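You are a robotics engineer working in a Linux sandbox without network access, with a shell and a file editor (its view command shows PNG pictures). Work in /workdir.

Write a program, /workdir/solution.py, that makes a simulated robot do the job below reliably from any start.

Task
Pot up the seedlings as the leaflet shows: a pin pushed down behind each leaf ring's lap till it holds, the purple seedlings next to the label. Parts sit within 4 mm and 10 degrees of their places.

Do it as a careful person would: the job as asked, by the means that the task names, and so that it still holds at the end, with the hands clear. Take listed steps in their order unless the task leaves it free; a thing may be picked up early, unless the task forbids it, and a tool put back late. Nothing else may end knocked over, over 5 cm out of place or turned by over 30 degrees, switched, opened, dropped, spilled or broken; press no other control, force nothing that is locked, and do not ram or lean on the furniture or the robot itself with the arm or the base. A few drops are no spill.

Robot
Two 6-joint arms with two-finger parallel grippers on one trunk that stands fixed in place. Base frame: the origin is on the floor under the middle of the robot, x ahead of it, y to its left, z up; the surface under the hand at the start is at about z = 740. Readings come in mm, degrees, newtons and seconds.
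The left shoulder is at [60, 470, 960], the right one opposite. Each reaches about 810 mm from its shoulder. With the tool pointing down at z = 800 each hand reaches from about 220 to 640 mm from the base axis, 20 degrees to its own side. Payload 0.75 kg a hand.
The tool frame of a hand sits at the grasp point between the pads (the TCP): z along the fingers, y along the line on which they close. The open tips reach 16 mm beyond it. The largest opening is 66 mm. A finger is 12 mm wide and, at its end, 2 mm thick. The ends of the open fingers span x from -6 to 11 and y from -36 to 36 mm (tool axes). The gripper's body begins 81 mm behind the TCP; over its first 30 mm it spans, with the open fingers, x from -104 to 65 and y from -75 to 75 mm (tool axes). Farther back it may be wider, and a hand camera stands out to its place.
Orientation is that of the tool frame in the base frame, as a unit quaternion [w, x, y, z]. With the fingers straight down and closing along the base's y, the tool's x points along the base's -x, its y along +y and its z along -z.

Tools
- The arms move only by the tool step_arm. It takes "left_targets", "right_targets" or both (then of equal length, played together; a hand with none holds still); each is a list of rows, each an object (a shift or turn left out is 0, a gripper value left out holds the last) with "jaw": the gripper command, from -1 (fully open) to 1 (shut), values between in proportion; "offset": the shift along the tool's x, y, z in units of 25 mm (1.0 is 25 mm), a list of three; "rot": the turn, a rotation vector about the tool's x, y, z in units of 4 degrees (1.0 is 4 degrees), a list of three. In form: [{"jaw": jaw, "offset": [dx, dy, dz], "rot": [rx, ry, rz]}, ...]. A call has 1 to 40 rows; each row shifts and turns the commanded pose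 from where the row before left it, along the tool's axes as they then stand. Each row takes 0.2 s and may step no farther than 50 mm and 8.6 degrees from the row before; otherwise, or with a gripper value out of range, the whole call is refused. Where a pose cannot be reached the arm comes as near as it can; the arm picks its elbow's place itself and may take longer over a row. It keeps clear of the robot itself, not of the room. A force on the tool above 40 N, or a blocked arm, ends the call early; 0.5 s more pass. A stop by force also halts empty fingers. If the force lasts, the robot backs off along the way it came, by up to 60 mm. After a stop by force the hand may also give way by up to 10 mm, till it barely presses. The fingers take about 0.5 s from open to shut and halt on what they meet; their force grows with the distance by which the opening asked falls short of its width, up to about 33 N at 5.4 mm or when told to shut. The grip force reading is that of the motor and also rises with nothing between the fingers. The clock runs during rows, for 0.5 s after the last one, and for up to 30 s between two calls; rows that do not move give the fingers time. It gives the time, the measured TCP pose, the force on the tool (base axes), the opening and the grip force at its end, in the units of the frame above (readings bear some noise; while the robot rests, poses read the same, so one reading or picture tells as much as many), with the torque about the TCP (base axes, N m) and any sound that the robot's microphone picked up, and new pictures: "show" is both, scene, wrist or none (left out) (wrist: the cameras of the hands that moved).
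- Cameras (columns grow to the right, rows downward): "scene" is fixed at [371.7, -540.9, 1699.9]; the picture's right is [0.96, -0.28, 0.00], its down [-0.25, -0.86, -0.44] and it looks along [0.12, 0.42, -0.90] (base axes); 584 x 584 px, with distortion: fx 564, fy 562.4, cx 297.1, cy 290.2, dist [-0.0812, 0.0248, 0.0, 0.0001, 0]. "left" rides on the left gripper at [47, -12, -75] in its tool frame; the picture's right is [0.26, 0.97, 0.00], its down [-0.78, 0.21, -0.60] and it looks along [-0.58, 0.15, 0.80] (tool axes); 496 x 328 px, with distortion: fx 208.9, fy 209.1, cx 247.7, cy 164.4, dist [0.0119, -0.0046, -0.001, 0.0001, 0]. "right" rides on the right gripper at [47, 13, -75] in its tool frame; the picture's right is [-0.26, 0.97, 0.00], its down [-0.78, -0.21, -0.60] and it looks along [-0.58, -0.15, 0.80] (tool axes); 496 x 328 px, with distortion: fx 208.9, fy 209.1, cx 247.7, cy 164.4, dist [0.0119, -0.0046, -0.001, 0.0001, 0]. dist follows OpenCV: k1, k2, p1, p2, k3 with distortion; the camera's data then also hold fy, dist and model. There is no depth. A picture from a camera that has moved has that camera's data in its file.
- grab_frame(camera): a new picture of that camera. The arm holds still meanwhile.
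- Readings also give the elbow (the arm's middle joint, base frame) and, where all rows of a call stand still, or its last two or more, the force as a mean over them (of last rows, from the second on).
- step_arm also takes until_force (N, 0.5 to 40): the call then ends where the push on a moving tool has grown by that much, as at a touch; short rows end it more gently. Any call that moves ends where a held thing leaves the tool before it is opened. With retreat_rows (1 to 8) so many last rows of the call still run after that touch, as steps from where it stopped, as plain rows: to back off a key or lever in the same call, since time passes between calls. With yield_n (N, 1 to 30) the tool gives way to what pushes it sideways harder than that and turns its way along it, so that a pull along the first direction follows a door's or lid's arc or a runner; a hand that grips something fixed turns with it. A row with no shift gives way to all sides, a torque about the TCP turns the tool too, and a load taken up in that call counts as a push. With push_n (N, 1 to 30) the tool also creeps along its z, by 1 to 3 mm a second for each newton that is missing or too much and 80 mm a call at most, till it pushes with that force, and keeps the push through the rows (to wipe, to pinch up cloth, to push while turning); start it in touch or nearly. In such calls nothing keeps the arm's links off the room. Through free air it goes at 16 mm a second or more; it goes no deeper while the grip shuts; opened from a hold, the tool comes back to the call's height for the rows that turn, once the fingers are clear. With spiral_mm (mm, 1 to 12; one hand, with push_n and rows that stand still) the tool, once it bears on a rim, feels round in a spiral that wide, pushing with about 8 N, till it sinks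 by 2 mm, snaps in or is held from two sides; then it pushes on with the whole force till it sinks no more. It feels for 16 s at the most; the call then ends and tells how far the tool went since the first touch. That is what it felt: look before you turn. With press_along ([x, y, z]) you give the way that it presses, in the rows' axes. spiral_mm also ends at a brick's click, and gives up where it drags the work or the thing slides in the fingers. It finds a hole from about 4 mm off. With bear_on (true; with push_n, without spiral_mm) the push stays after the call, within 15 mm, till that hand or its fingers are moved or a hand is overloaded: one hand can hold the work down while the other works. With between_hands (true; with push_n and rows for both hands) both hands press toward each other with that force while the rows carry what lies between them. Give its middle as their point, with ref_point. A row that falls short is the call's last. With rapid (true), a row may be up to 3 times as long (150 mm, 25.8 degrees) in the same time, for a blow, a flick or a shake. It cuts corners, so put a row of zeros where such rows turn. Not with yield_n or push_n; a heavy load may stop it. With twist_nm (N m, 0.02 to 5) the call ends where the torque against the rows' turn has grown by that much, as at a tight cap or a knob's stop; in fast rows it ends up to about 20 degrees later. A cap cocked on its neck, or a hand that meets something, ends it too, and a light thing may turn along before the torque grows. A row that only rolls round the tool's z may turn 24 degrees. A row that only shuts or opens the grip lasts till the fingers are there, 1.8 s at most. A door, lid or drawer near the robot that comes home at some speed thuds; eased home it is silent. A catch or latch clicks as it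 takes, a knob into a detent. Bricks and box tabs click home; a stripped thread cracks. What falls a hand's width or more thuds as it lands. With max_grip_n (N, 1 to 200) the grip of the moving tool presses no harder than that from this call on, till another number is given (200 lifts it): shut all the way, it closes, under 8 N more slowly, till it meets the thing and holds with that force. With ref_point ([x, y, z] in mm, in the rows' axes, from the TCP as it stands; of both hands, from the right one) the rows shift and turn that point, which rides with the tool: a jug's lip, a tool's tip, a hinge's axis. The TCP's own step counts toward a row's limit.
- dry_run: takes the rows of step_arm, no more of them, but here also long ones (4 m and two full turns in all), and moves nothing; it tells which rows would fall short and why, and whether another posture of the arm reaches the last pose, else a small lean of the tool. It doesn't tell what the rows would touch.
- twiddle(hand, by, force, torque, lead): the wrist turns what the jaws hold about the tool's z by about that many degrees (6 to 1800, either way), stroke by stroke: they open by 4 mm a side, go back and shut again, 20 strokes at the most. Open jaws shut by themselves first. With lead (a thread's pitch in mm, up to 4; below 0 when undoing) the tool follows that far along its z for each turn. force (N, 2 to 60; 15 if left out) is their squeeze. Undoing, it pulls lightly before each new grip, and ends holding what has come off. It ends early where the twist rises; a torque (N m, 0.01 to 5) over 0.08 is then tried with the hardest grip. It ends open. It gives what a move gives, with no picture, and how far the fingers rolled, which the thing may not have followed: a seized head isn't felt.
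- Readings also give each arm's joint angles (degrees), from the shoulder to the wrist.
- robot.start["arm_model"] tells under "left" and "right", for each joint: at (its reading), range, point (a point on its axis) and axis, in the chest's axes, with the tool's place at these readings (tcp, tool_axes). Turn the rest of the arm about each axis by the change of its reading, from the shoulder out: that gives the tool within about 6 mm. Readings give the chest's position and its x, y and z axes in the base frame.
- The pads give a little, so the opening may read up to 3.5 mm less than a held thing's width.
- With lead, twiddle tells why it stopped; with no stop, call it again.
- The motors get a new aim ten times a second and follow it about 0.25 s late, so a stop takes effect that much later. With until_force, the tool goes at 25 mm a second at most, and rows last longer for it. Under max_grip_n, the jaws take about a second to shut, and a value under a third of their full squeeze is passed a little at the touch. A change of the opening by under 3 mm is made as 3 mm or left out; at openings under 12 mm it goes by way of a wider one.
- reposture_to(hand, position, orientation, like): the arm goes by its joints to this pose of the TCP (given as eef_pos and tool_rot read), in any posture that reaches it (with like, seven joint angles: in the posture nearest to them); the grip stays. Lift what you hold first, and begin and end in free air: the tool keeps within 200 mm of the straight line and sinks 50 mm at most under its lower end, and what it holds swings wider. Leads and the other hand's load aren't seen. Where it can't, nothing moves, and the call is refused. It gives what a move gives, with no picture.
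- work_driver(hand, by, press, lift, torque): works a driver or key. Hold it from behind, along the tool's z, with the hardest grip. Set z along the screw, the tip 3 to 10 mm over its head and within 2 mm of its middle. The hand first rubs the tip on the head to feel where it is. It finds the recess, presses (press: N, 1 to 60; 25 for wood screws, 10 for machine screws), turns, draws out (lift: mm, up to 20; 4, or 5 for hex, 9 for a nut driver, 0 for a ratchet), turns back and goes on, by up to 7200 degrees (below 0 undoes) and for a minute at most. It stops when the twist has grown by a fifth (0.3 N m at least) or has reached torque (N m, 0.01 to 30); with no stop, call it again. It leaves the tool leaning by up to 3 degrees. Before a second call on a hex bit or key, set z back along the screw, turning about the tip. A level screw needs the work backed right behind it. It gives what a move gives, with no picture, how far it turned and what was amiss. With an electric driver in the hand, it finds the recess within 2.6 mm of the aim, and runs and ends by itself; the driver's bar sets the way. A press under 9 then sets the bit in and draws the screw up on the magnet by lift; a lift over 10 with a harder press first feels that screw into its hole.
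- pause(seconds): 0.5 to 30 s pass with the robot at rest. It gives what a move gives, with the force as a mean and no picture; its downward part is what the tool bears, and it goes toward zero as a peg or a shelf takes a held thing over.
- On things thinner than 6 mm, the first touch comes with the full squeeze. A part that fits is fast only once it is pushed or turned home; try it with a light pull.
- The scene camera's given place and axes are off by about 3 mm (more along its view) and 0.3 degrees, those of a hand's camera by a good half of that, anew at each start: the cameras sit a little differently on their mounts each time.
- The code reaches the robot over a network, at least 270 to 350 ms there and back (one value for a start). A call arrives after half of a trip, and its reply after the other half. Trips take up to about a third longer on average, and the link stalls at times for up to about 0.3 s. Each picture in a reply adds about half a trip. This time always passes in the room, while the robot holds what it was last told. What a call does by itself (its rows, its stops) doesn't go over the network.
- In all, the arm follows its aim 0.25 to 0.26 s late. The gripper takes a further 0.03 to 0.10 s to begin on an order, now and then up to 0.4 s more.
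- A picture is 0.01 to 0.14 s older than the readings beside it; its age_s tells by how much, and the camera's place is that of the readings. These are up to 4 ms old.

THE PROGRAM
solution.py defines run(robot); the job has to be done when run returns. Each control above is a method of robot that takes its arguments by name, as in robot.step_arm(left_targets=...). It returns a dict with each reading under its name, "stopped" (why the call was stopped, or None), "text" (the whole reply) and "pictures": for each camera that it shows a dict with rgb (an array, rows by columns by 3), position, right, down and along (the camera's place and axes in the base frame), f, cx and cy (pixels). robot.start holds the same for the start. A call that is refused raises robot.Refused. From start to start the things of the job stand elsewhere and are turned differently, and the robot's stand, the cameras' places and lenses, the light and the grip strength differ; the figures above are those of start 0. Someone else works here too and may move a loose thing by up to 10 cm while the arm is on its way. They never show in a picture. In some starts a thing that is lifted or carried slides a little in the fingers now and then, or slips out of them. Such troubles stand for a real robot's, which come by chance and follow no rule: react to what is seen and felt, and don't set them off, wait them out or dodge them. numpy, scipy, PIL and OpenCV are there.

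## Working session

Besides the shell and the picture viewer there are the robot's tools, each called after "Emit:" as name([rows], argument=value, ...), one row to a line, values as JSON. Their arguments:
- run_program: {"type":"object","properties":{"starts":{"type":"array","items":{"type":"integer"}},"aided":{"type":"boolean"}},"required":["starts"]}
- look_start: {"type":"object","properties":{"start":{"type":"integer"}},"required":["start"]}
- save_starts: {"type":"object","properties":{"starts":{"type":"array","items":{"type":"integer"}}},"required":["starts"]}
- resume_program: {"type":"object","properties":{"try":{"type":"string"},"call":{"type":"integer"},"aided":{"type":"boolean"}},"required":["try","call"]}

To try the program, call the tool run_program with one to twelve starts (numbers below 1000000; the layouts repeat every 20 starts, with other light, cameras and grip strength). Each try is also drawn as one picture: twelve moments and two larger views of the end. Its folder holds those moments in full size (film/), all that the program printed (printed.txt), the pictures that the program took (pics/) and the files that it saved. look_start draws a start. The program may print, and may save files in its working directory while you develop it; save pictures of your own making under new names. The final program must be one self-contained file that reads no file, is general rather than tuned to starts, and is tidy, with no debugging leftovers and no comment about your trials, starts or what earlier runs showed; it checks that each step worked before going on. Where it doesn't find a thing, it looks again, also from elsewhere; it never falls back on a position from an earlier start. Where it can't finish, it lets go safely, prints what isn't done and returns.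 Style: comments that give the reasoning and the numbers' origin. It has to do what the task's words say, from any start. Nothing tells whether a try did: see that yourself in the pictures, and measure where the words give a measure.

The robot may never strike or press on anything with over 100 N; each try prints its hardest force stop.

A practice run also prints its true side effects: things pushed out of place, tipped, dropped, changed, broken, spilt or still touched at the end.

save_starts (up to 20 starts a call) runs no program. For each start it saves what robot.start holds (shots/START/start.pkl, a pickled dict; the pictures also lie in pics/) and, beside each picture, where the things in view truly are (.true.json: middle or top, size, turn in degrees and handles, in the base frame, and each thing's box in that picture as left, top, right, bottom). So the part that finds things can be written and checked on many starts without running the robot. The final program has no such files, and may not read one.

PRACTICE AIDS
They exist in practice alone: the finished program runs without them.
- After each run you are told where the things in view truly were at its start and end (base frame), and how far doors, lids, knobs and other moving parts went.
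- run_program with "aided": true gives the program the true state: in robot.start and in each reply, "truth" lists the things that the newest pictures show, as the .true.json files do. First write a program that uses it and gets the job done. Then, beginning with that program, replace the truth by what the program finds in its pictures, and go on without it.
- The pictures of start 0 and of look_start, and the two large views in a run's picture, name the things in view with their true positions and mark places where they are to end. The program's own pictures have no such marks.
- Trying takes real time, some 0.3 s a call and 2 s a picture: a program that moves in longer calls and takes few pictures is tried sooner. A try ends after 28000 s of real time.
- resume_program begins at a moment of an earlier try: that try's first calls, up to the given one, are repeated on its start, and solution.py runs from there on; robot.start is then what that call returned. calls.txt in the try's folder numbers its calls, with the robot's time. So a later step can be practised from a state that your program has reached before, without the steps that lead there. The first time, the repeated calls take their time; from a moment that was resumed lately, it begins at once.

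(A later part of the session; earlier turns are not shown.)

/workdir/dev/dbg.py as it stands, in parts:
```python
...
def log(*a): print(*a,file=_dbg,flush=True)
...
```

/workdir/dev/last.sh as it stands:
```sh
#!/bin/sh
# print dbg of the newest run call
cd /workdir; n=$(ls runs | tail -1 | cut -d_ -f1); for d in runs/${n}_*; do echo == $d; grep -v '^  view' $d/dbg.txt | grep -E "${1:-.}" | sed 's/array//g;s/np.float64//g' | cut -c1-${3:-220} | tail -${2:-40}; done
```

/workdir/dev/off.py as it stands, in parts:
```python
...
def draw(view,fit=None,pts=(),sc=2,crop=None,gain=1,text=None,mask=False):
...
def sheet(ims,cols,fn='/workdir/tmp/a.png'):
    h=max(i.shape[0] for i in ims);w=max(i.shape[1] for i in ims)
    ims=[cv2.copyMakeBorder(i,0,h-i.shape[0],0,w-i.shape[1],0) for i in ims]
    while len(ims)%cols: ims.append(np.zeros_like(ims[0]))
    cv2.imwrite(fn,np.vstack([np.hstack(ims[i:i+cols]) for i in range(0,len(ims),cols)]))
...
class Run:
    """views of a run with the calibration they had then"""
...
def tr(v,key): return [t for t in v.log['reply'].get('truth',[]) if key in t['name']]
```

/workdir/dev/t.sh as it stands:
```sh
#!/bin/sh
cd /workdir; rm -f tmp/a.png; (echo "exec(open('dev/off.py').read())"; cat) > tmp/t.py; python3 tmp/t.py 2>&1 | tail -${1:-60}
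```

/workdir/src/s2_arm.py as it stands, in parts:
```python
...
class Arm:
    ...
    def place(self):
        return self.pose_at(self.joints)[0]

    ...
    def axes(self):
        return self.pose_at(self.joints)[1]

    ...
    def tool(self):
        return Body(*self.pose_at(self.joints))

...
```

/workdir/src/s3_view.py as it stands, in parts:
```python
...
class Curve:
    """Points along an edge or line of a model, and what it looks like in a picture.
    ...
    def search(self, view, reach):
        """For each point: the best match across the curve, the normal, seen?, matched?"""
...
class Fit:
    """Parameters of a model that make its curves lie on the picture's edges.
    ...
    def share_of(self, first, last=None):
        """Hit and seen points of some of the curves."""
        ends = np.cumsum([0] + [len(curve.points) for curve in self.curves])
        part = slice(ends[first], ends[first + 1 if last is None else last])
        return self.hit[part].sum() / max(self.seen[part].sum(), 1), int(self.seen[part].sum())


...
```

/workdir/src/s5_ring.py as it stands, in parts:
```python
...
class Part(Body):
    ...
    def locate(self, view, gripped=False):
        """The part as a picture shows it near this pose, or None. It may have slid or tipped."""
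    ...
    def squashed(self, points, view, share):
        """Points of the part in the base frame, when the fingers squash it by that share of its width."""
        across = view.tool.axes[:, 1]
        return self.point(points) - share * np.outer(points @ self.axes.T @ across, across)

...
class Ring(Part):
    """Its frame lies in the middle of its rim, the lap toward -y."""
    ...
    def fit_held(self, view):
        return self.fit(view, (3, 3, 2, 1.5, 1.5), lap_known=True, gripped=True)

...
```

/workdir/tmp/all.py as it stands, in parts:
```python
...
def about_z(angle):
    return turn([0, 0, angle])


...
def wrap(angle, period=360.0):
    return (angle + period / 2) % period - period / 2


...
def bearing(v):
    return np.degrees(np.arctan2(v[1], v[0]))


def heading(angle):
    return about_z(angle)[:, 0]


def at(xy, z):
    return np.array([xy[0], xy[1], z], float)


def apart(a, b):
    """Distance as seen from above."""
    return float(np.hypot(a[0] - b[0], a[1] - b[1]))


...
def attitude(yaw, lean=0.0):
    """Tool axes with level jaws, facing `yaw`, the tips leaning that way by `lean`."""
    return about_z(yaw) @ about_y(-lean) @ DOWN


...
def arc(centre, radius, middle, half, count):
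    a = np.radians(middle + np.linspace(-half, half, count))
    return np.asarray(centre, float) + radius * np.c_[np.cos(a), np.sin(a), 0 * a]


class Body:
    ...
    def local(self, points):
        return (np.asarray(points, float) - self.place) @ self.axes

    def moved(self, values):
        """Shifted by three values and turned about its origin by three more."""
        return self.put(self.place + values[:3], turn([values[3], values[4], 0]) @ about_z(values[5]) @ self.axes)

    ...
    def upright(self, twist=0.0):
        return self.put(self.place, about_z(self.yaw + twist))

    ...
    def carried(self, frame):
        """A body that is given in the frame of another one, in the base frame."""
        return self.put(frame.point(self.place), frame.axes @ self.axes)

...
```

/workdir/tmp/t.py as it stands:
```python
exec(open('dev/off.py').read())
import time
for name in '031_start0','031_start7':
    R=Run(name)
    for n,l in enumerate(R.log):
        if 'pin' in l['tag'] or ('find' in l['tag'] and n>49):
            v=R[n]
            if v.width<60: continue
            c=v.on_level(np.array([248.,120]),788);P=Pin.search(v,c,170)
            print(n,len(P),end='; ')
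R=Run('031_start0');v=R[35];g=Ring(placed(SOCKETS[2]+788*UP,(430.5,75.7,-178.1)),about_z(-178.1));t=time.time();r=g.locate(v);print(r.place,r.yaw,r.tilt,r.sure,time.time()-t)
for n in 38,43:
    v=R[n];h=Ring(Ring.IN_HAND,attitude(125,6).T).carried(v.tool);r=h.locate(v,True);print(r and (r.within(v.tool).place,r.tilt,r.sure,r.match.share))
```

```bash
cd /workdir && dev/last.sh . 75 170; grep -n "" runs/032_start0/moves.txt | sed -n '5,14p' | cut -c1-170
```

```text
== runs/032_start0
carry (([ 3.3, -0.3,  0.5]), ([ 1. , -0.3, -1.1]), 'sh 0.96', 'w', 34.8)
track_tray (0.7, ([ 430.7,   74.1, -178.1]))
carry (([ 3.3, -0.3,  0.5]), ([ 0.3, -0.2, -0.3]), 'sh 0.98', 'w', 34.8)
track_tray (0.2, ([ 430.7,   74. , -178. ]))
 trim [-1.11  0.92 -0.44] -> [ 0.02 -0.14 -0.27] 1.7s
 trim [ 0.02 -0.14 -4.77] -> [ 0.12  0.48 -0.08] 3.5s
check TROUBLE the ring sits 7.4 mm and 3 degrees off
find ('ring', None, (([357.7,  51. , 792.6]), -175.4, 1.0), 4)
 trim [-0.9   1.72 -0.1 ] -> [ 0.1  -1.18 -0.11] 1.8s
 STOP left stopped in row 4 (left hand): the held thing left the tool; the commanded pose is now the  [360.24  47.06 793.4 ] 35.0 1.2
take ('ring', 'at', (([357.3,  50.5, 793.3]), -174.6, 0.0), 'true', ([362.0, 52.0, 772.0], -174.0, 2), 'lean 0', 'w', 35.0)
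carry (([ 2.1, -0.7,  2.7]), ([ 0.6, -1.8, -1.7]), 'sh 1.00', 'w', 35.0)
track_tray (0.6, ([ 430.9,   73.9, -178.2]))
carry (([ 1.9, -0.7,  3.2]), ([-0.6, -0.8, -0.3]), 'sh 1.00', 'w', 35.0)
track_tray (0.5, ([ 430.7,   74. , -178. ]))
 trim [-0.02  0.82 -0.63] -> [-0.48 -0.3  -0.64] 1.7s
 trim [-0.48 -0.3  -5.14] -> [-0.13  0.89 -0.24] 5.0s
check TROUBLE the ring sits 6.9 mm and 17 degrees off
find ('ring', None, (([358.7,  51.1, 792.4]), -176.8, 16.6), 4)
 trim [ 0.7  -0.52  0.49] -> [ 0.7  -0.52  0.49] 0.0s
 STOP left stopped in row 4 (left hand): the held thing left the tool; the commanded pose is now the  [360.24  48.56 791.8 ] 35.0 1.3
take ('ring', 'at', (([358.4,  51.4, 792.7]), -176.9, 0.0), 'true', ([364.0, 51.0, 776.0], -175.0, 16), 'lean 0', 'w', 35.0)
carry (([ 3.1, -0. ,  0.5]), ([-12. ,  -7.6,  -1.6]), 'sh 1.00', 'w', 35.0)
track_tray (0.4, ([ 430.7,   74.3, -178.1]))
carry (([ 3.1, -0. ,  0.5]), ([-0.4, -0.5, -0. ]), 'sh 1.00', 'w', 35.0)
track_tray (0.3, ([ 430.9,   74. , -178.1]))
 trim [-0.46  1.87 -0.82] -> [-0.27 -0.36 -0.89] 3.3s
 trim [-0.27 -0.36 -5.39] -> [0.49 0.42 0.39] 1.7s
check ('ring', 0, (([ 70.6,  25.1, 788.7]), -0.3, 0.2), 'true', ([364.0, 51.0, 771.0], -178.0, 0))
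## ring 1 t=274
find ('ring', None, (([455.3, 381.8, 787.8]), -33.8, 0.5), 3)
 trim [-1.73  0.51 -0.77] -> [-0.42  0.23 -0.71] 1.7s
 STOP left stopped in row 4 (left hand): the held thing left the tool; the commanded pose is now the  [457.52 385.51 784.63] 35.2 2.4
take ('ring', 'at', (([457.5, 382. , 783.9]), -33.7, 0.0), 'true', ([458.0, 384.0, 765.0], -33.0, 0), 'lean 0', 'w', 35.0)
carry (([ 3.3, -0.3,  1.9]), ([ 0.9, -0.4, -1.1]), 'sh 1.00', 'w', 35.0)
track_tray (1.0, ([ 430.4,   74.7, -178.1]))
carry (([ 3.3, -0.3,  2. ]), ([ 0.3,  0.3, -0.5]), 'sh 0.98', 'w', 35.0)
track_tray (0.3, ([ 430.3,   74.7, -178.1]))
 trim [-1.31  1.12 -0.38] -> [-1.11  0.86 -1.04] 11.6s
 trim [-1.11  0.86 -5.54] -> [ 0.53 -0.11  0.28] 1.7s
check TROUBLE the ring sits 7.3 mm and 4 degrees off
find ('ring', None, (([427.4,  53.9, 792.6]), -174.4, 1.0), 3)
 trim [-0.63 -0.14 -0.63] -> [-0.63 -0.14 -0.63] 0.0s
 STOP left stopped in row 6 (left hand): the held thing left the tool; the commanded pose is now the  [430.45  50.78 793.64] 36.1 0.6
take ('ring', 'at', (([427.2,  53.7, 793. ]), -174.0, 0.0), 'true', ([434.0, 55.0, 771.0], -177.0, 0), 'lean 0', 'w', 35.0)
carry (([-0.2, -0.5,  5.2]), ([1.5, 1. , 3. ]), 'sh 1.00', 'w', 34.8)
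track_tray (0.4, ([ 430.1,   74.9, -178. ]))
carry (([-0.5, -0.4,  5.6]), ([ 0.4,  0.5, -0.1]), 'sh 1.00', 'w', 34.8)
track_tray (0.4, ([ 430.3,   74.6, -178. ]))
 trim [ 0.19 -0.1  -1.24] -> [ 0.19 -0.1  -1.24] 0.0s
 trim [ 0.19 -0.1  -5.74] -> [-1.09  1.35 -1.01] 11.8s
check ('ring', 1, (([  0.5,  26.2, 786.7]), -0.9, 0.8), 'true', ([433.0, 53.0, 771.0], -179.0, 0))
## ring 2 t=369
find ('ring', None, (([530.7, 300.9, 786.6]), -59.5, 0.9), 2)
 trim [-0.77  0.52  0.12] -> [-0.77  0.52  0.12] 0.0s
 STOP left stopped in row 6 (left hand): the held thing left the tool; the commanded pose is now the  [536.22 301.01 783.46] 35.0 2.1
take ('ring', 'at', (([534.5, 298.4, 783. ]), -58.9, 0.0), 'true', ([535.0, 303.0, 765.0], -58.0, 0), 'lean 10', 'w', 34.8)
carry (([ 3.8, -0.4,  0.5]), ([ 0.3, -0.4, -1. ]), 'sh 0.98', 'w', 34.8)
track_tray (1.3, ([ 430.3,   75.7, -178.1]))
carry (([ 3.7, -0.2,  0.8]), ([ 0.5, -0.2, -0.5]), 'sh 1.00', 'w', 34.8)
track_tray (0.4, ([ 430.6,   75.7, -178.2]))
 trim [ 0.54 -0.79  1.31] -> [0.12 0.58 1.75] 1.7s
 STOP left stopped in row 2 (left hand): the held thing left the tool; the commanded pose is now the  [503.41  49.13 793.2 ] 34.8 0.7
 trim [ 0.12  0.58 -2.75] -> [-3.72  3.95 -8.53] 14.9s
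check TROUBLE the ring sits 7.9 mm and 17 degrees off
find ('ring', None, (([496.4,  57.6, 792.1]), 179.9, 17.2), 2)
 trim [ 0.32 -1.27 -0.77] -> [ 0.44 -0.46  0.81] 3.4s
 STOP left stopped in row 5 (left hand): the held thing left the tool; the commanded pose is now the  [497.92  55.26 792.36] 34.8 0.6
take ('ring', 'at', (([496.3,  57.3, 792.1]), -179.7, 0.0), 'true', ([503.0, 58.0, 775.0], -177.0, 12), 'lean 10', 'w', 34.8)
carry (([ 2.6, -0.4,  1. ]), ([-8.3, -7.2, -1.8]), 'sh 1.00', 'w', 35.0)
track_tray (0.3, ([ 430.3,   75.8, -178.2]))
carry (([ 2.3, -0.3,  1. ]), ([-1.3, -2.2, -0.2]), 'sh 0.98', 'w', 35.0)
track_tray (2.8, ([ 431.6,   74. , -177.9]))
 trim [  4.77  -3.77 -11.75] -> [ 2.52 -2.12  6.94] 17.7s
TROUBLE the left arm stopped: out of reach
5:t=169 l want [-0.1   3.29  0.44 -0.05 -3.71  0.09] short [ 0.04 -0.14 -0.    0.23 -0.1   0.04] mid [-0.01 -1.18 -0.51 -0.03 -0.03  0.03]
6:t=177 l want [ 0.   -6.46 -1.8   0.03  8.26 -0.04] short [ 0.06  0.36  0.3  -0.19  0.09  0.02] mid [-0.01 -0.89 -0.26 -0.21  0.05  0.03]
7:t=183 l want [-32.17  18.17 -28.5    0.59  10.67  56.77] short [-0.02 -0.18  0.12 -0.08 -0.14 -0.07] mid [-0.04 -1.22 -0.52 -0.07 -0.15 -0.15]
8:t=186 l want [ 0.22  1.66  0.95 -0.87 -3.27  1.77] short [ 0.12 -0.09  0.16  0.04 -0.04  0.16] mid [ 0.02 -1.26 -0.45 -0.05 -0.16 -0.08]
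9:t=188 l want [ 0.24  0.31  0.44 -0.32 -0.86  0.69] short [-0.04 -0.11  0.31 -0.02 -0.05  0.28] mid [ 0.01 -1.3  -0.35 -0.06 -0.18  0.02]
10:t=190 l want [ 0.    0.    0.   -0.1   0.34  0.  ] short [-0.01  0.11 -0.26  0.02  0.28 -0.07] mid [ 0.01 -1.3  -0.42 -0.05 -0.1   0.02]
11:t=191 l want [ 0.    0.53  0.   -0.02 -0.47  0.  ] short [-0.01  0.38 -0.07 -0.08  0.1   0.01] mid [ 0.01 -1.3  -0.42 -0.05 -0.1   0.02]
12:t=193 l want [ 0.    0.35  0.   -0.1   0.02  0.  ] short [-0.01 -0.09  0.19  0.13 -0.15 -0.12] mid [ 0.01 -1.3  -0.42 -0.05 -0.1   0.02]
13:t=197 l want [ 0.   -4.43 -2.07  0.06  6.5  -0.14] short [-0.   -0.23 -0.    0.02  0.23 -0.2 ] mid [ 0.01 -1.37 -0.42 -0.05 -0.04 -0.04]
14:t=200 l want [  1.16 -17.74  11.46   0.96   1.54   0.91] short [-0.05  0.29 -0.36  0.02  0.1   0.09] mid [-0.01 -1.27 -0.54 -0.04 -0.01 -0.01]
```

```bash
cd /workdir && grep "^  view" runs/032_start0/dbg.txt | head -22 | cut -c1-60 | tr '\n' ';'; dev/t.sh <<'E'
R=Run('032_start0')
ims=[]
ns=[n for n,l in enumerate(R.log) if 'let_go' in l['tag']]
for n in ns[0],ns[2],ns[3]:
    for m in n-1,n:
        v=R[m];T=[(t['centre'],t['yaw'],t['tilt']) for t in tr(v,'ring') if t['centre'][1]<200];print(m,T,v.tool.place)
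        ims.append(draw(v,sc=3.2,crop=(160,0,360,190),gain=1.4,text=m))
sheet(ims[::2]+ims[1::2],3)
E
```

```text
  view 0 _follow/look_at/find t=159;  view 1 _follow/take/seat_ring t=165;  view 2 _follow/carry/hover t=183;  view 3 _follow/carry/hover t=186;  view 4 _follow/let_go/seat_ring/attempt t=197;  view 5 _follow/look_at/find t=200;  view 6 _follow/take/seat_ring t=204;  view 7 _follow/carry/hover t=220;  view 8 _follow/carry/hover t=223;  view 9 _follow/let_go/seat_ring/attempt t=236;  view 10 _follow/look_at/find t=240;  view 11 _follow/take/seat_ring t=243;  view 12 _follow/carry/hover t=259;  view 13 _follow/carry/hover t=262;  view 14 _follow/let_go/seat_ring/attempt t=274;  view 15 _follow/take/seat_ring t=282;  view 16 _follow/carry/hover t=304;  view 17 _follow/carry/hover t=307;  view 18 _follow/let_go/seat_ring/attempt t=326;  view 19 _follow/look_at/find t=330;  view 20 _follow/take/seat_ring t=333;  view 21 _follow/carry/hover t=348;3 [([364.0, 49.0, 783.0], -178.0, 1)] [363.02  43.1  800.39]
4 [([363.0, 52.0, 774.0], -177.0, 11)] [364.24  43.53 839.  ]
13 [([364.0, 49.0, 782.0], -178.0, 2)] [363.39  41.92 798.26]
14 [([364.0, 51.0, 771.0], -178.0, 0)] [363.17  44.96 838.25]
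17 [([434.0, 54.0, 781.0], -178.0, 1), ([364.0, 51.0, 771.0], -178.0, 0)] [433.33  47.33 799.86]
18 [([433.0, 55.0, 774.0], -177.0, 11), ([364.0, 51.0, 771.0], -178.0, 0)] [431.8   48.2  838.31]
```

View /workdir/tmp/a.png

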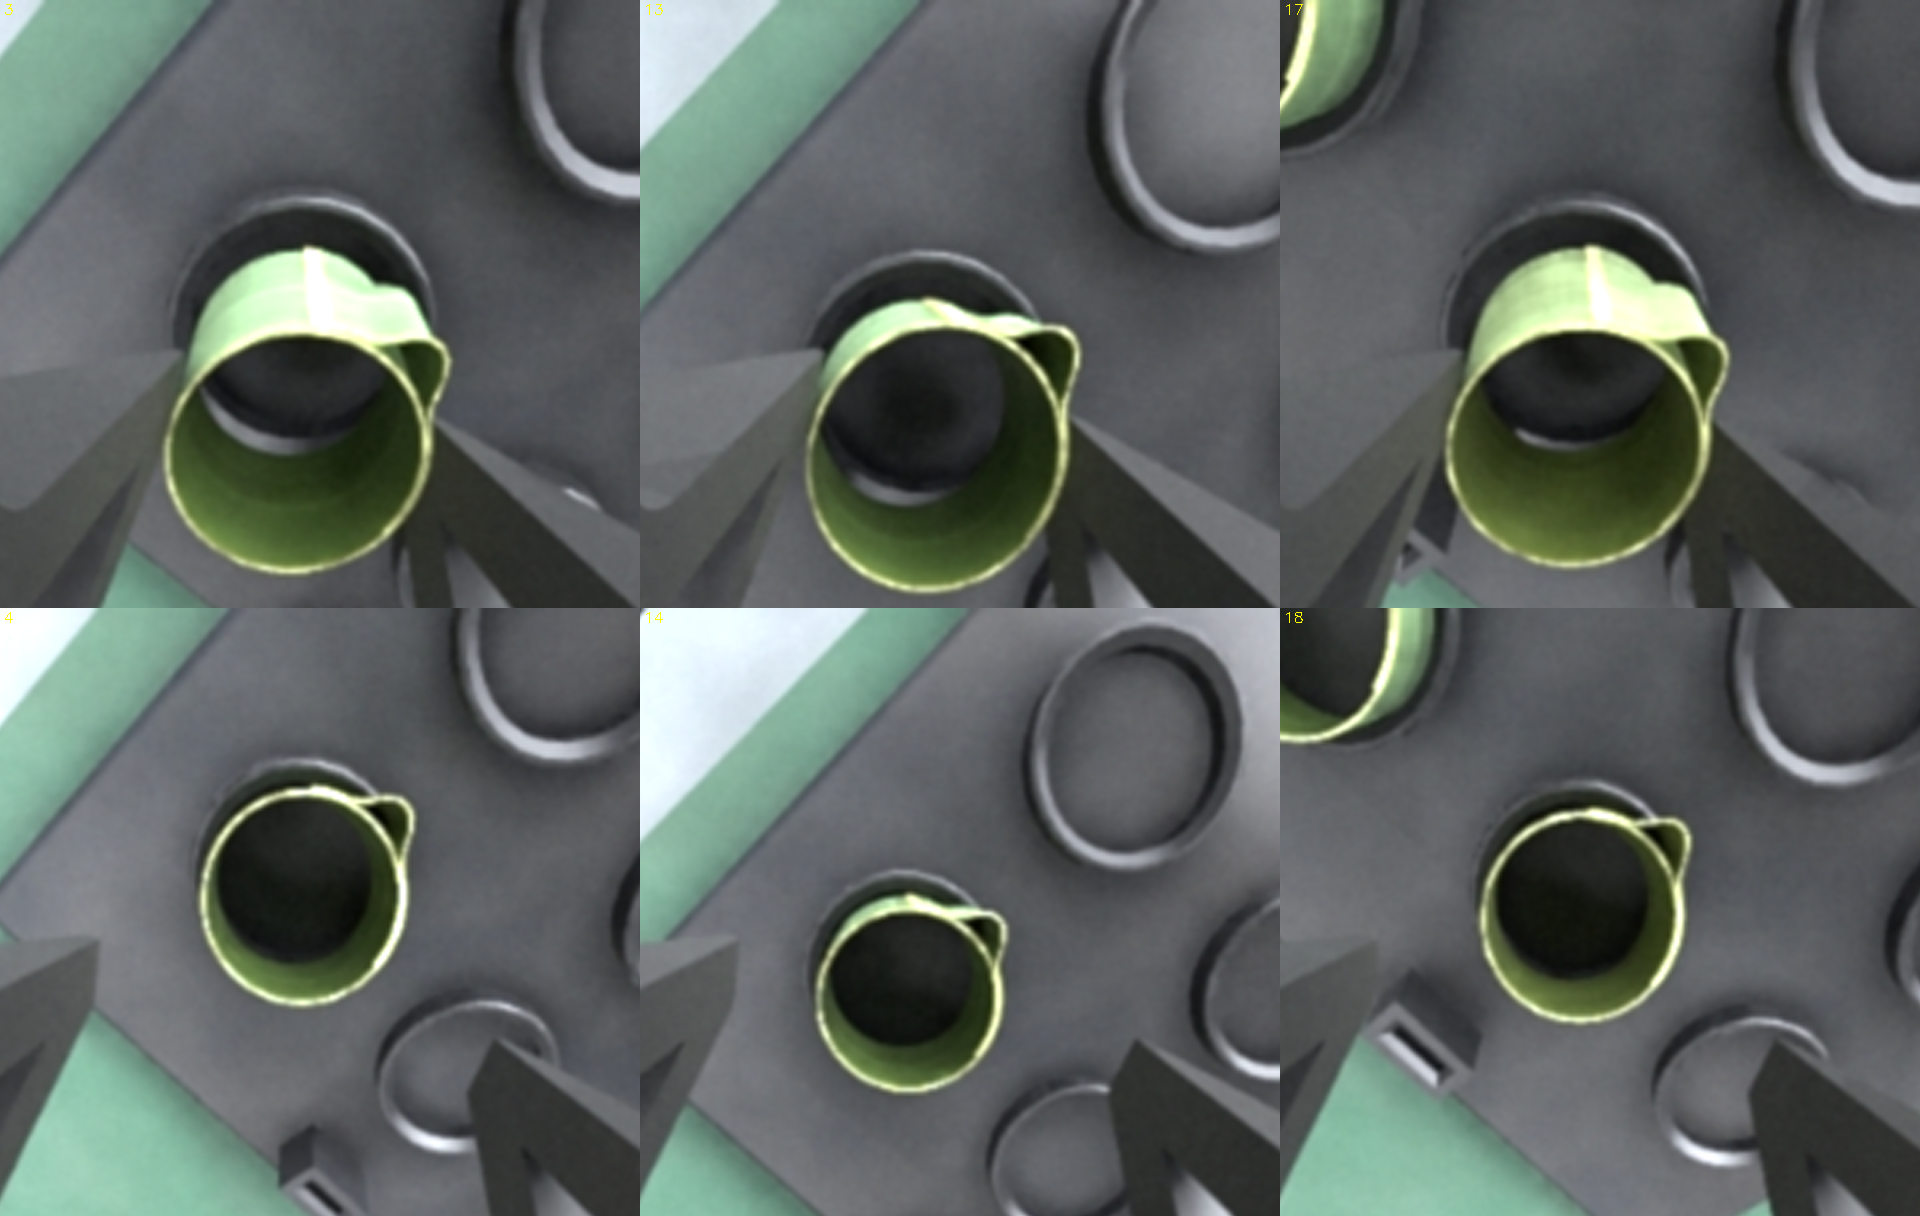

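```bash
cd /workdir && dev/t.sh <<'E'
def footfit(ring,view,gripped,free_r=False):
    tint=view.tint('green');eye=ring.local(view.eye);near=bearing(eye)
    foot=np.array([0,0,-34.])
    def sh(p,v): return ring.moved(v).squashed(p,view,v[6]/38)
    def model(v):
        return [Curve(sh(Ring.RIM,v),view.light,'line',5),
                Curve(sh(arc(foot,v[7],near+180,50,16),v),tint,'rise',3),
                Curve(sh(arc(foot,v[8],near-25,25,10),v),tint,'fall',3)]
    sq,d=(37.5-view.width,1.) if gripped else (0,.01)
    k=1 if free_r else .01
    return Fit(view,model,np.r_[np.zeros(6),sq,17.2,18.4],[3,3,3,6,6,.01,d,k,k] if not free_r else [3,3,3,.1,.1,.01,d,1,1],(5,3,2,2))
ims=[]
R=Run('031_start7')
for n,l in enumerate(R.log):
    if 'take/seat_ring' in l['tag']:
        v=R[n];r=min(Ring.search(v,v.tool.place,60),key=lambda r:apart(r.place,v.tool.place)).upright();f=footfit(r,v,False,True);print(n,f.values[6:],f.share_of(1),f.share_of(2))
        if len(ims)<2: ims.append(draw(v,f,sc=3,crop=(170,0,350,180),gain=1.4,text=n))
for name in '032_start0','031_start7':
  R=Run(name)
  for n,l in enumerate(R.log):
    if 'carry/hover' in l['tag'] and 'let_go' in R.log[min(n+1,len(R.log)-1)]['tag']:
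        v=R[n];r=Ring(Ring.IN_HAND,attitude(125,3).T).carried(v.tool).locate(v,True);r=r.fit_held(v);f=footfit(r,v,True);r2=r.moved(f.values)
        t=min(tr(R[n+1],'ring'),key=lambda t:apart(t['centre'],r.place));t0=min(tr(v,'ring'),key=lambda t:apart(t['centre'],r.place))
        print(name,n,'foot change in tool',(r2.foot-r.foot)@v.tool.axes,'tilt %.1f %.1f true %d'%(r.tilt,r2.tilt,t0['tilt']),'sq %.1f'%f.values[6],'%.2f %.2f'%(f.share_of(1)[0],f.share_of(2)[0]),'after',t['tilt'])
        if len(ims)<6: ims.append(draw(v,f,sc=3,crop=(170,0,350,180),gain=1.4,text=n))
sheet(ims,3)
E
```

```text
23 [ 0.   17.85 18.47] (np.float64(0.75), 16) (np.float64(0.8), 10)
27 [ 0.   17.79 18.19] (np.float64(0.625), 16) (np.float64(0.7), 10)
31 [-0.   18.06 18.5 ] (np.float64(0.6875), 16) (np.float64(0.4), 10)
36 [ 0.   17.75 18.34] (np.float64(0.6875), 16) (np.float64(0.6), 10)
42 [ 0.   17.71 18.42] (np.float64(0.75), 16) (np.float64(0.6), 10)
46 [ 0.   17.84 18.46] (np.float64(0.625), 16) (np.float64(0.6), 10)
032_start0 3 foot change in tool [-1.88  0.26  1.27] tilt 1.5 1.1 true 1 sq 2.7 0.56 0.70 after 11
032_start0 8 foot change in tool [-4.22  0.45  2.74] tilt 0.9 4.4 true 4 sq 2.8 0.62 0.60 after 17
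032_start0 13 foot change in tool [-1.2  -1.    0.24] tilt 0.7 2.7 true 2 sq 2.7 1.00 0.20 after 0
032_start0 17 foot change in tool [-1.49  0.31  1.08] tilt 1.8 0.5 true 1 sq 2.8 0.31 0.70 after 11
032_start0 22 foot change in tool [-2.32  0.29  1.84] tilt 2.0 0.4 true 1 sq 3.1 0.81 0.60 after 0
032_start0 27 foot change in tool [ 1.94 -0.   -1.98] tilt 2.0 0.5 true 1 sq 2.8 0.38 0.80 after 17
031_start7 25 foot change in tool [-1.97  0.6   1.38] tilt 1.6 2.0 true 1 sq 3.1 0.56 0.50 after 0
031_start7 29 foot change in tool [-1.52 -0.1   1.09] tilt 1.9 0.5 true 0 sq 2.9 0.56 0.70 after 0
031_start7 34 foot change in tool [-2.65  0.33  1.88] tilt 1.6 1.5 true 1 sq 2.8 0.50 0.00 after 0
031_start7 38 foot change in tool [-1.63 -0.14  1.17] tilt 2.3 1.3 true 1 sq 2.9 0.50 0.40 after 0
031_start7 44 foot change in tool [-2.02  0.38  1.37] tilt 2.1 0.6 true 1 sq 3.0 0.94 0.20 after 0
031_start7 48 foot change in tool [-1.76  0.26  1.2 ] tilt 2.3 1.0 true 1 sq 3.1 0.50 0.40 after 0
```

View /workdir/tmp/a.png

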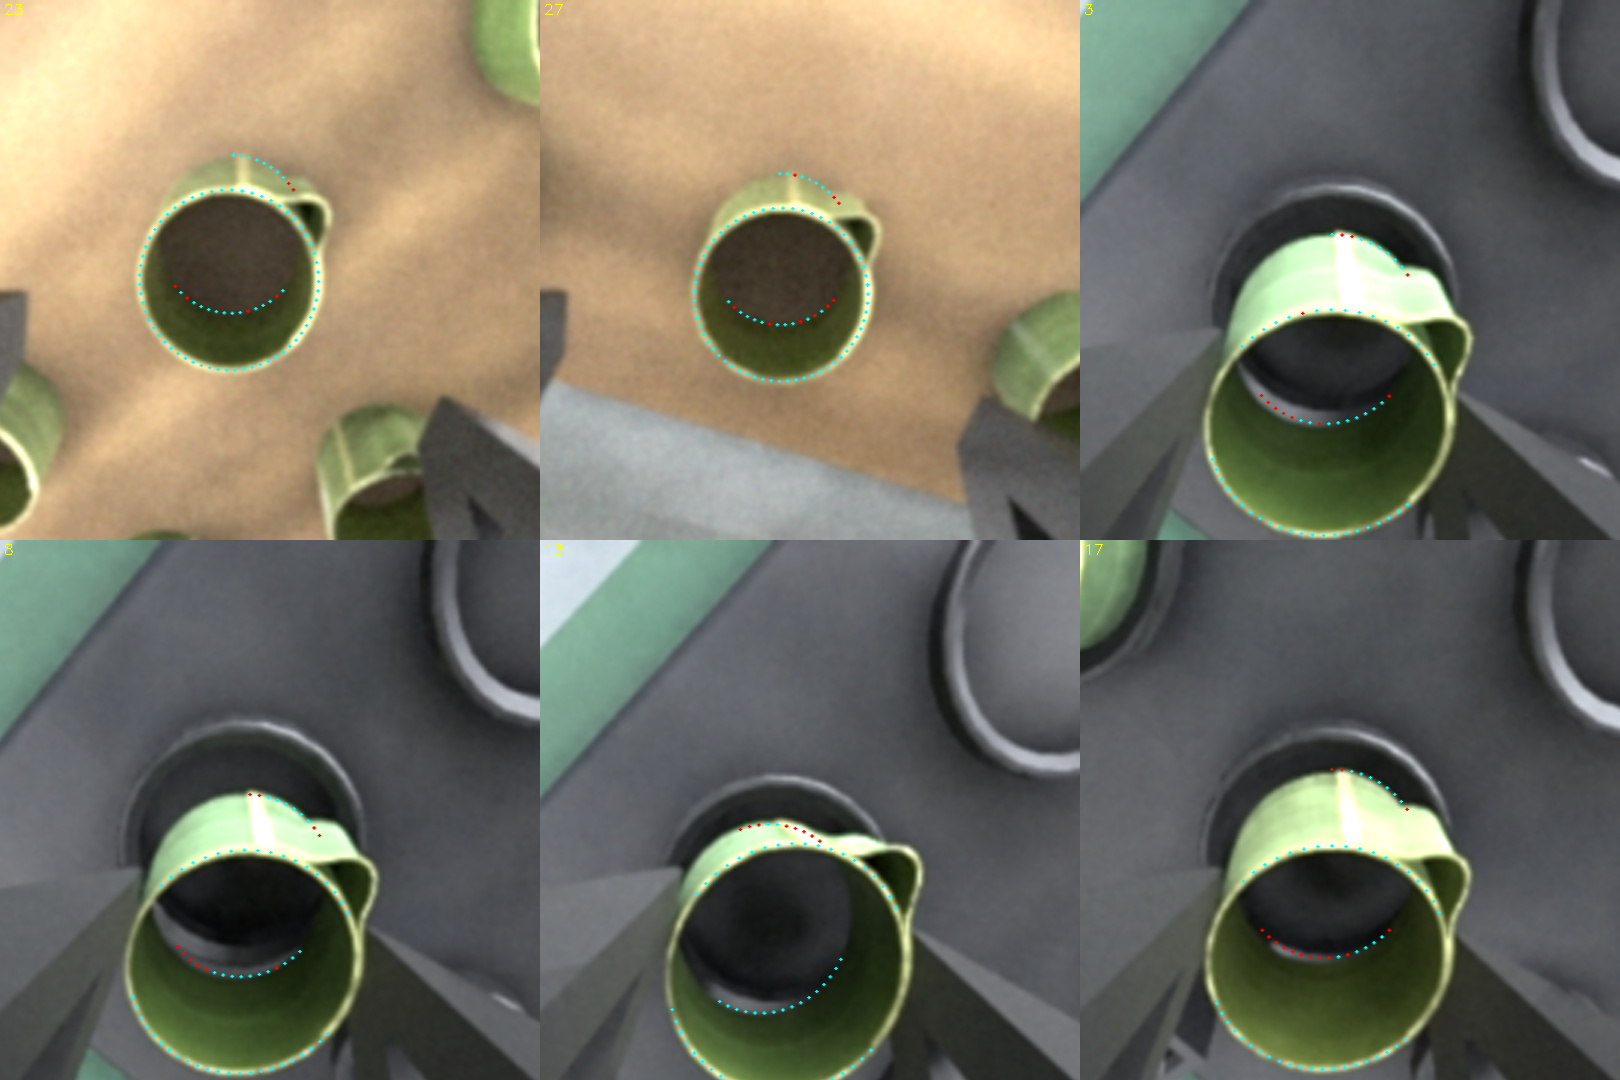

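```bash
cd /workdir && dev/t.sh <<'E'
def runs_of(mask):
    idx=np.nonzero(mask)[0]
    return [r for r in np.split(idx,np.nonzero(np.diff(idx)>1)[0]+1) if len(r)>3]
def footfit(ring,view,gripped,free_r=False,bulge=None,reaches=(9,6,3,2,2)):
    tint=cv2.GaussianBlur(view.greenness+view.warmth/2,(0,0),.3);eye=ring.local(view.eye);near=bearing(eye)
    foot=np.array([0,0,-34.]);B=np.arange(-180,180,6.)
    D=np.array([heading(b) for b in B]);p=foot+17.6*D
    inner=np.linalg.norm((p+(eye-p)*34/(34+eye[2]))[:,:2],axis=1)<15.5
    outer=(D@eye>25)&(np.abs(wrap(B+100))>42)
    ax=view.tool.axes[:,0]
    def sh(p,v): return ring.moved(v).squashed(p,view,v[6]/38)+v[9]/38*np.outer(p@ring.axes.T@np.cross(view.tool.axes[:,1],ring.axes[:,2]),np.cross(view.tool.axes[:,1],ring.axes[:,2]))
    def model(v):
        return [Curve(sh(Ring.RIM,v),view.light,'line',5)]+[Curve(sh(foot+v[7]*D[r],v),tint,'rise',3) for r in runs_of(inner)]+[Curve(sh(foot+v[8]*D[r],v),tint,'fall',3) for r in runs_of(outer)]
    sq,d=(37.5-view.width,1.) if gripped else (0,.01)
    k=1 if free_r else .01
    return Fit(view,model,np.r_[np.zeros(6),sq,17.5,18.2,0],[3,3,3,6,6,.01,d,k,k,bulge or .01] if not free_r else [3,3,3,.1,.1,.01,d,1,1,.01],reaches)
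ims=[]
R=Run('031_start7')
for n,l in enumerate(R.log):
    if 'take/seat_ring' in l['tag']:
        v=R[n];r=min(Ring.search(v,v.tool.place,60),key=lambda r:apart(r.place,v.tool.place)).upright();f=footfit(r,v,False,True);print(n,f.values[7:9],'%.2f'%f.share,end='; ')
print()
for name in '032_start0','031_start7':
  R=Run(name)
  for n,l in enumerate(R.log):
    if 'carry/hover' in l['tag'] and 'let_go' in R.log[min(n+1,len(R.log)-1)]['tag']:
        v=R[n];r=Ring(Ring.IN_HAND,attitude(125,3).T).carried(v.tool).locate(v,True);r=r.fit_held(v)
        t=min(tr(R[n+1],'ring'),key=lambda t:apart(t['centre'],r.place));t0=min(tr(v,'ring'),key=lambda t:apart(t['centre'],r.place))
        out=[]
        for b in None,2:
            f=footfit(r,v,True,bulge=b);r2=r.moved(f.values);out.append(f"{((r2.foot-r.foot)@v.tool.axes).round(1)} tilt {r2.tilt:.1f} sq {f.values[6]:.1f} b {f.values[9]:.1f} sh {f.share:.2f} dz {r2.place[2]-17-t0['centre'][2]:.1f}")
        print(name[:3],n,*out,'true tilt',t0['tilt'],'after',t['tilt'],sep=' | ')
        if len(ims)<3: ims.append(draw(v,f,sc=2.5,crop=(170,0,350,180),gain=1.4,text=n))
        v=R[n+1];r=Ring(at(t['centre'],788)-[2.5,1.5,0],about_z(t['yaw'])).locate(v);f=footfit(r,v,False);r2=r.moved(f.values);print('    after: tilt %.1f -> %.1f'%(r.tilt,r2.tilt),'z %.1f %.1f'%(r.place[2],r2.place[2]),'%.2f'%f.share)
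        if len(ims)<6: ims.append(draw(v,f,sc=2.5,crop=(170,0,350,180),gain=1.4,text=n+1))
sheet(ims,3)
E
```

```text
23 [17.89 17.87] 0.92; 27 [17.76 17.79] 0.94; 31 [18.   18.14] 0.96; 36 [17.99 17.72] 0.91; 42 [17.71 17.63] 0.98; 46 [17.92 17.78] 0.96; 
032 | 3 | [-2.5 -0.6  1.7] tilt 1.7 sq 2.3 b 0.0 sh 0.95 dz -1.0 | [-2.5 -0.6  1.9] tilt 1.6 sq 2.3 b 0.2 sh 0.96 dz -1.2 | true tilt | 1 | after | 11
    after: tilt 1.0 -> 10.3 z 792.6 791.8 0.98
032 | 8 | [-4.5 -0.6  3. ] tilt 4.9 sq 2.4 b -0.0 sh 0.97 dz -1.0 | [-4.5 -0.6  2.9] tilt 4.9 sq 2.4 b -0.1 sh 0.96 dz -0.9 | true tilt | 4 | after | 17
    after: tilt 16.2 -> 17.4 z 792.1 792.6 1.00
032 | 13 | [-1.  -1.1  0.1] tilt 2.6 sq 2.8 b 0.0 sh 0.89 dz -0.8 | [-1.4 -1.   1. ] tilt 2.4 sq 2.5 b 0.6 sh 0.97 dz -1.8 | true tilt | 2 | after | 0
    after: tilt 0.2 -> 0.3 z 788.7 788.7 0.98
032 | 17 | [-2.4 -0.3  1.6] tilt 1.2 sq 2.4 b 0.0 sh 0.96 dz -0.7 | [-2.5 -0.2  2. ] tilt 1.0 sq 2.4 b 0.3 sh 0.96 dz -1.1 | true tilt | 1 | after | 11
    after: tilt 1.0 -> 10.6 z 792.6 791.6 0.95
032 | 22 | [-3.   0.1  2.3] tilt 1.2 sq 3.0 b 0.0 sh 0.97 dz -1.1 | [-3.   0.1  2.4] tilt 1.1 sq 3.0 b 0.0 sh 0.97 dz -1.1 | true tilt | 1 | after | 0
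    after: tilt 0.8 -> 0.5 z 786.7 786.3 0.95
032 | 27 | [ 0.6 -0.4 -0.6] tilt 1.5 sq 2.3 b 0.0 sh 0.93 dz -2.2 | [ 0.4 -0.2  0.2] tilt 0.8 sq 2.1 b 0.9 sh 0.94 dz -3.0 | true tilt | 1 | after | 17
    after: tilt 16.1 -> 16.8 z 792.2 792.1 0.98
031 | 25 | [-2.7 -0.6  1.9] tilt 2.0 sq 2.6 b 0.0 sh 0.89 dz -2.2 | [-2.7 -0.6  2.1] tilt 1.9 sq 2.5 b 0.1 sh 0.89 dz -2.4 | true tilt | 1 | after | 0
    after: tilt 0.2 -> 0.9 z 787.9 787.5 0.96
031 | 29 | [-2.1 -0.3  1.5] tilt 0.7 sq 2.7 b 0.0 sh 0.95 dz -0.8 | [-2.2 -0.3  1.7] tilt 0.6 sq 2.6 b 0.2 sh 0.95 dz -1.0 | true tilt | 0 | after | 0
    after: tilt 0.3 -> 0.6 z 788.1 788.0 0.97
031 | 34 | [-3.1  0.1  2.3] tilt 2.0 sq 2.4 b -0.0 sh 0.85 dz -2.0 | [-3.  0.  2.] tilt 2.1 sq 2.5 b -0.2 sh 0.85 dz -1.8 | true tilt | 1 | after | 0
    after: tilt 0.8 -> 0.6 z 786.0 785.5 0.99
031 | 38 | [-2.4 -0.3  1.8] tilt 1.5 sq 2.4 b 0.0 sh 0.88 dz -1.5 | [-2.5 -0.2  2.2] tilt 1.4 sq 2.3 b 0.3 sh 0.89 dz -1.8 | true tilt | 1 | after | 0
    after: tilt 0.2 -> 0.7 z 787.8 787.5 0.98
031 | 44 | [-2.   0.   1.4] tilt 0.3 sq 2.7 b 0.0 sh 0.96 dz -0.8 | [-2.2  0.1  2. ] tilt 0.2 sq 2.6 b 0.4 sh 0.97 dz -1.4 | true tilt | 1 | after | 0
    after: tilt 0.3 -> 0.1 z 788.3 788.2 0.97
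031 | 48 | [-2.6 -0.4  1.9] tilt 1.0 sq 2.6 b 0.0 sh 0.88 dz -1.2 | [-2.6 -0.4  2.1] tilt 0.9 sq 2.6 b 0.2 sh 0.91 dz -1.4 | true tilt | 1 | after | 0
    after: tilt 0.2 -> 0.1 z 788.6 788.7 0.96
```

```bash
cd /workdir && grep -E "t=(30[0-9]|31[0-9]|32[0-2]) " runs/032_start0/moves.txt | cut -c1-170;echo;  grep -E "t=(35[0-9]|36[0-7]) " runs/032_start0/moves.txt | cut -c1-170
```

```text
t=304 l want [-37.01  30.34 -51.81   0.08  21.65 107.53] short [ 0.04  0.18 -0.12 -0.08 -0.33  0.04] mid [ 0.01 -0.97 -0.69 -0.09 -0.29 -0.06]
t=307 l want [ 0.37  1.53  1.48 -0.93 -3.4   1.83] short [-0.06 -0.34  0.24  0.18 -0.12  0.11] mid [-0.02 -1.12 -0.58 -0.   -0.34 -0.  ]
t=309 l want [-0.04 -0.12  0.81  0.07 -1.1   0.36] short [-0.05  0.2  -0.32  0.07  0.69  0.02] mid [-0.02 -1.05 -0.69  0.02 -0.11  0.01]
t=310 l want [ 0.    0.    0.   -0.06  0.41  0.  ] short [ 0.01 -0.04  0.27  0.12 -0.24 -0.04] mid [-0.02 -1.05 -0.61  0.06 -0.18  0.01]
t=312 l want [0.   0.   0.   0.15 0.1  0.  ] short [-0.02 -0.04  0.2  -0.12 -0.03 -0.03] mid [-0.02 -1.05 -0.61  0.03 -0.19  0.01]
t=314 l want [ 0.    0.    0.   -0.17  0.21  0.  ] short [-0.03  0.09 -0.12 -0.02  0.17  0.02] mid [-0.02 -1.05 -0.61  0.02 -0.15  0.01]
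t=315 l want [ 0.    0.23  0.   -0.09 -0.11  0.  ] short [ 0.06 -0.14  0.58  0.05 -0.02  0.02] mid [-0.02 -1.1  -0.44  0.03 -0.15  0.01]
t=317 l want [0.   0.   0.   0.21 0.68 0.  ] short [-0.02  0.11 -0.13  0.22 -0.28 -0.02] mid [-0.02 -1.1  -0.44  0.08 -0.21  0.01]
t=319 l want [ 0.    0.    0.    0.16 -0.37  0.  ] short [ 0.   -0.04  0.15 -0.1   0.16 -0.02] mid [-0.02 -1.1  -0.44  0.06 -0.18  0.01]
t=320 l want [ 0.    0.23  0.   -0.1   0.14  0.  ] short [ 0.01  0.13 -0.04 -0.1   0.29  0.12] mid [-0.02 -1.06 -0.44  0.04 -0.12  0.01]
t=322 l want [ 0.    0.57  0.   -0.07 -0.14  0.  ] short [-0.03 -0.03 -0.    0.15 -0.07 -0.1 ] mid [-0.02 -1.06 -0.44  0.04 -0.12  0.01]

t=351 l want [ 0.04 -1.51  6.27 -0.17 -6.52 -2.9 ] short [ 0.04 -0.13 -0.25  0.11 -0.39 -0.15] mid [ 0.01 -1.27 -0.61  0.1  -0.11  0.03]
t=353 l want [-0.    0.4  -0.35  0.18 -0.68  0.03] short [ 0.01 -0.05  0.36 -0.01 -0.52  0.01] mid [ 0.01 -1.29 -0.5   0.09 -0.28  0.03]
t=355 l want [ 0.    0.6   0.    0.02 -0.54  0.  ] short [ 0.    0.32  0.18  0.03 -0.18  0.1 ] mid [ 0.01 -1.29 -0.5   0.09 -0.28  0.03]
t=356 l want [ 0.    0.41  0.    0.04 -0.01  0.  ] short [-0.01  0.39 -0.06 -0.08  0.03  0.03] mid [ 0.01 -1.29 -0.5   0.09 -0.28  0.03]
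t=358 l want [ 0.    0.36  0.   -0.11 -0.03  0.  ] short [ 0.02  0.15 -0.09 -0.04  0.43 -0.15] mid [ 0.01 -1.29 -0.5   0.09 -0.28  0.03]
t=360 l want [0.   0.   0.   0.02 0.42 0.  ] short [0.   0.   0.   0.02 0.42 0.  ] mid [ 0.01 -1.29 -0.5   0.09 -0.28  0.03]
t=361 l want [0.   0.   0.   0.02 0.42 0.  ] short [0.   0.   0.   0.02 0.42 0.  ] mid [ 0.01 -1.29 -0.5   0.09 -0.28  0.03]
t=363 l want [0.   0.   0.   0.02 0.42 0.  ] short [0.   0.   0.   0.02 0.42 0.  ] mid [ 0.01 -1.29 -0.5   0.09 -0.28  0.03]
t=365 l want [0.   0.   0.   0.02 0.42 0.  ] short [0.   0.   0.   0.02 0.42 0.  ] mid [ 0.01 -1.29 -0.5   0.09 -0.28  0.03]
```

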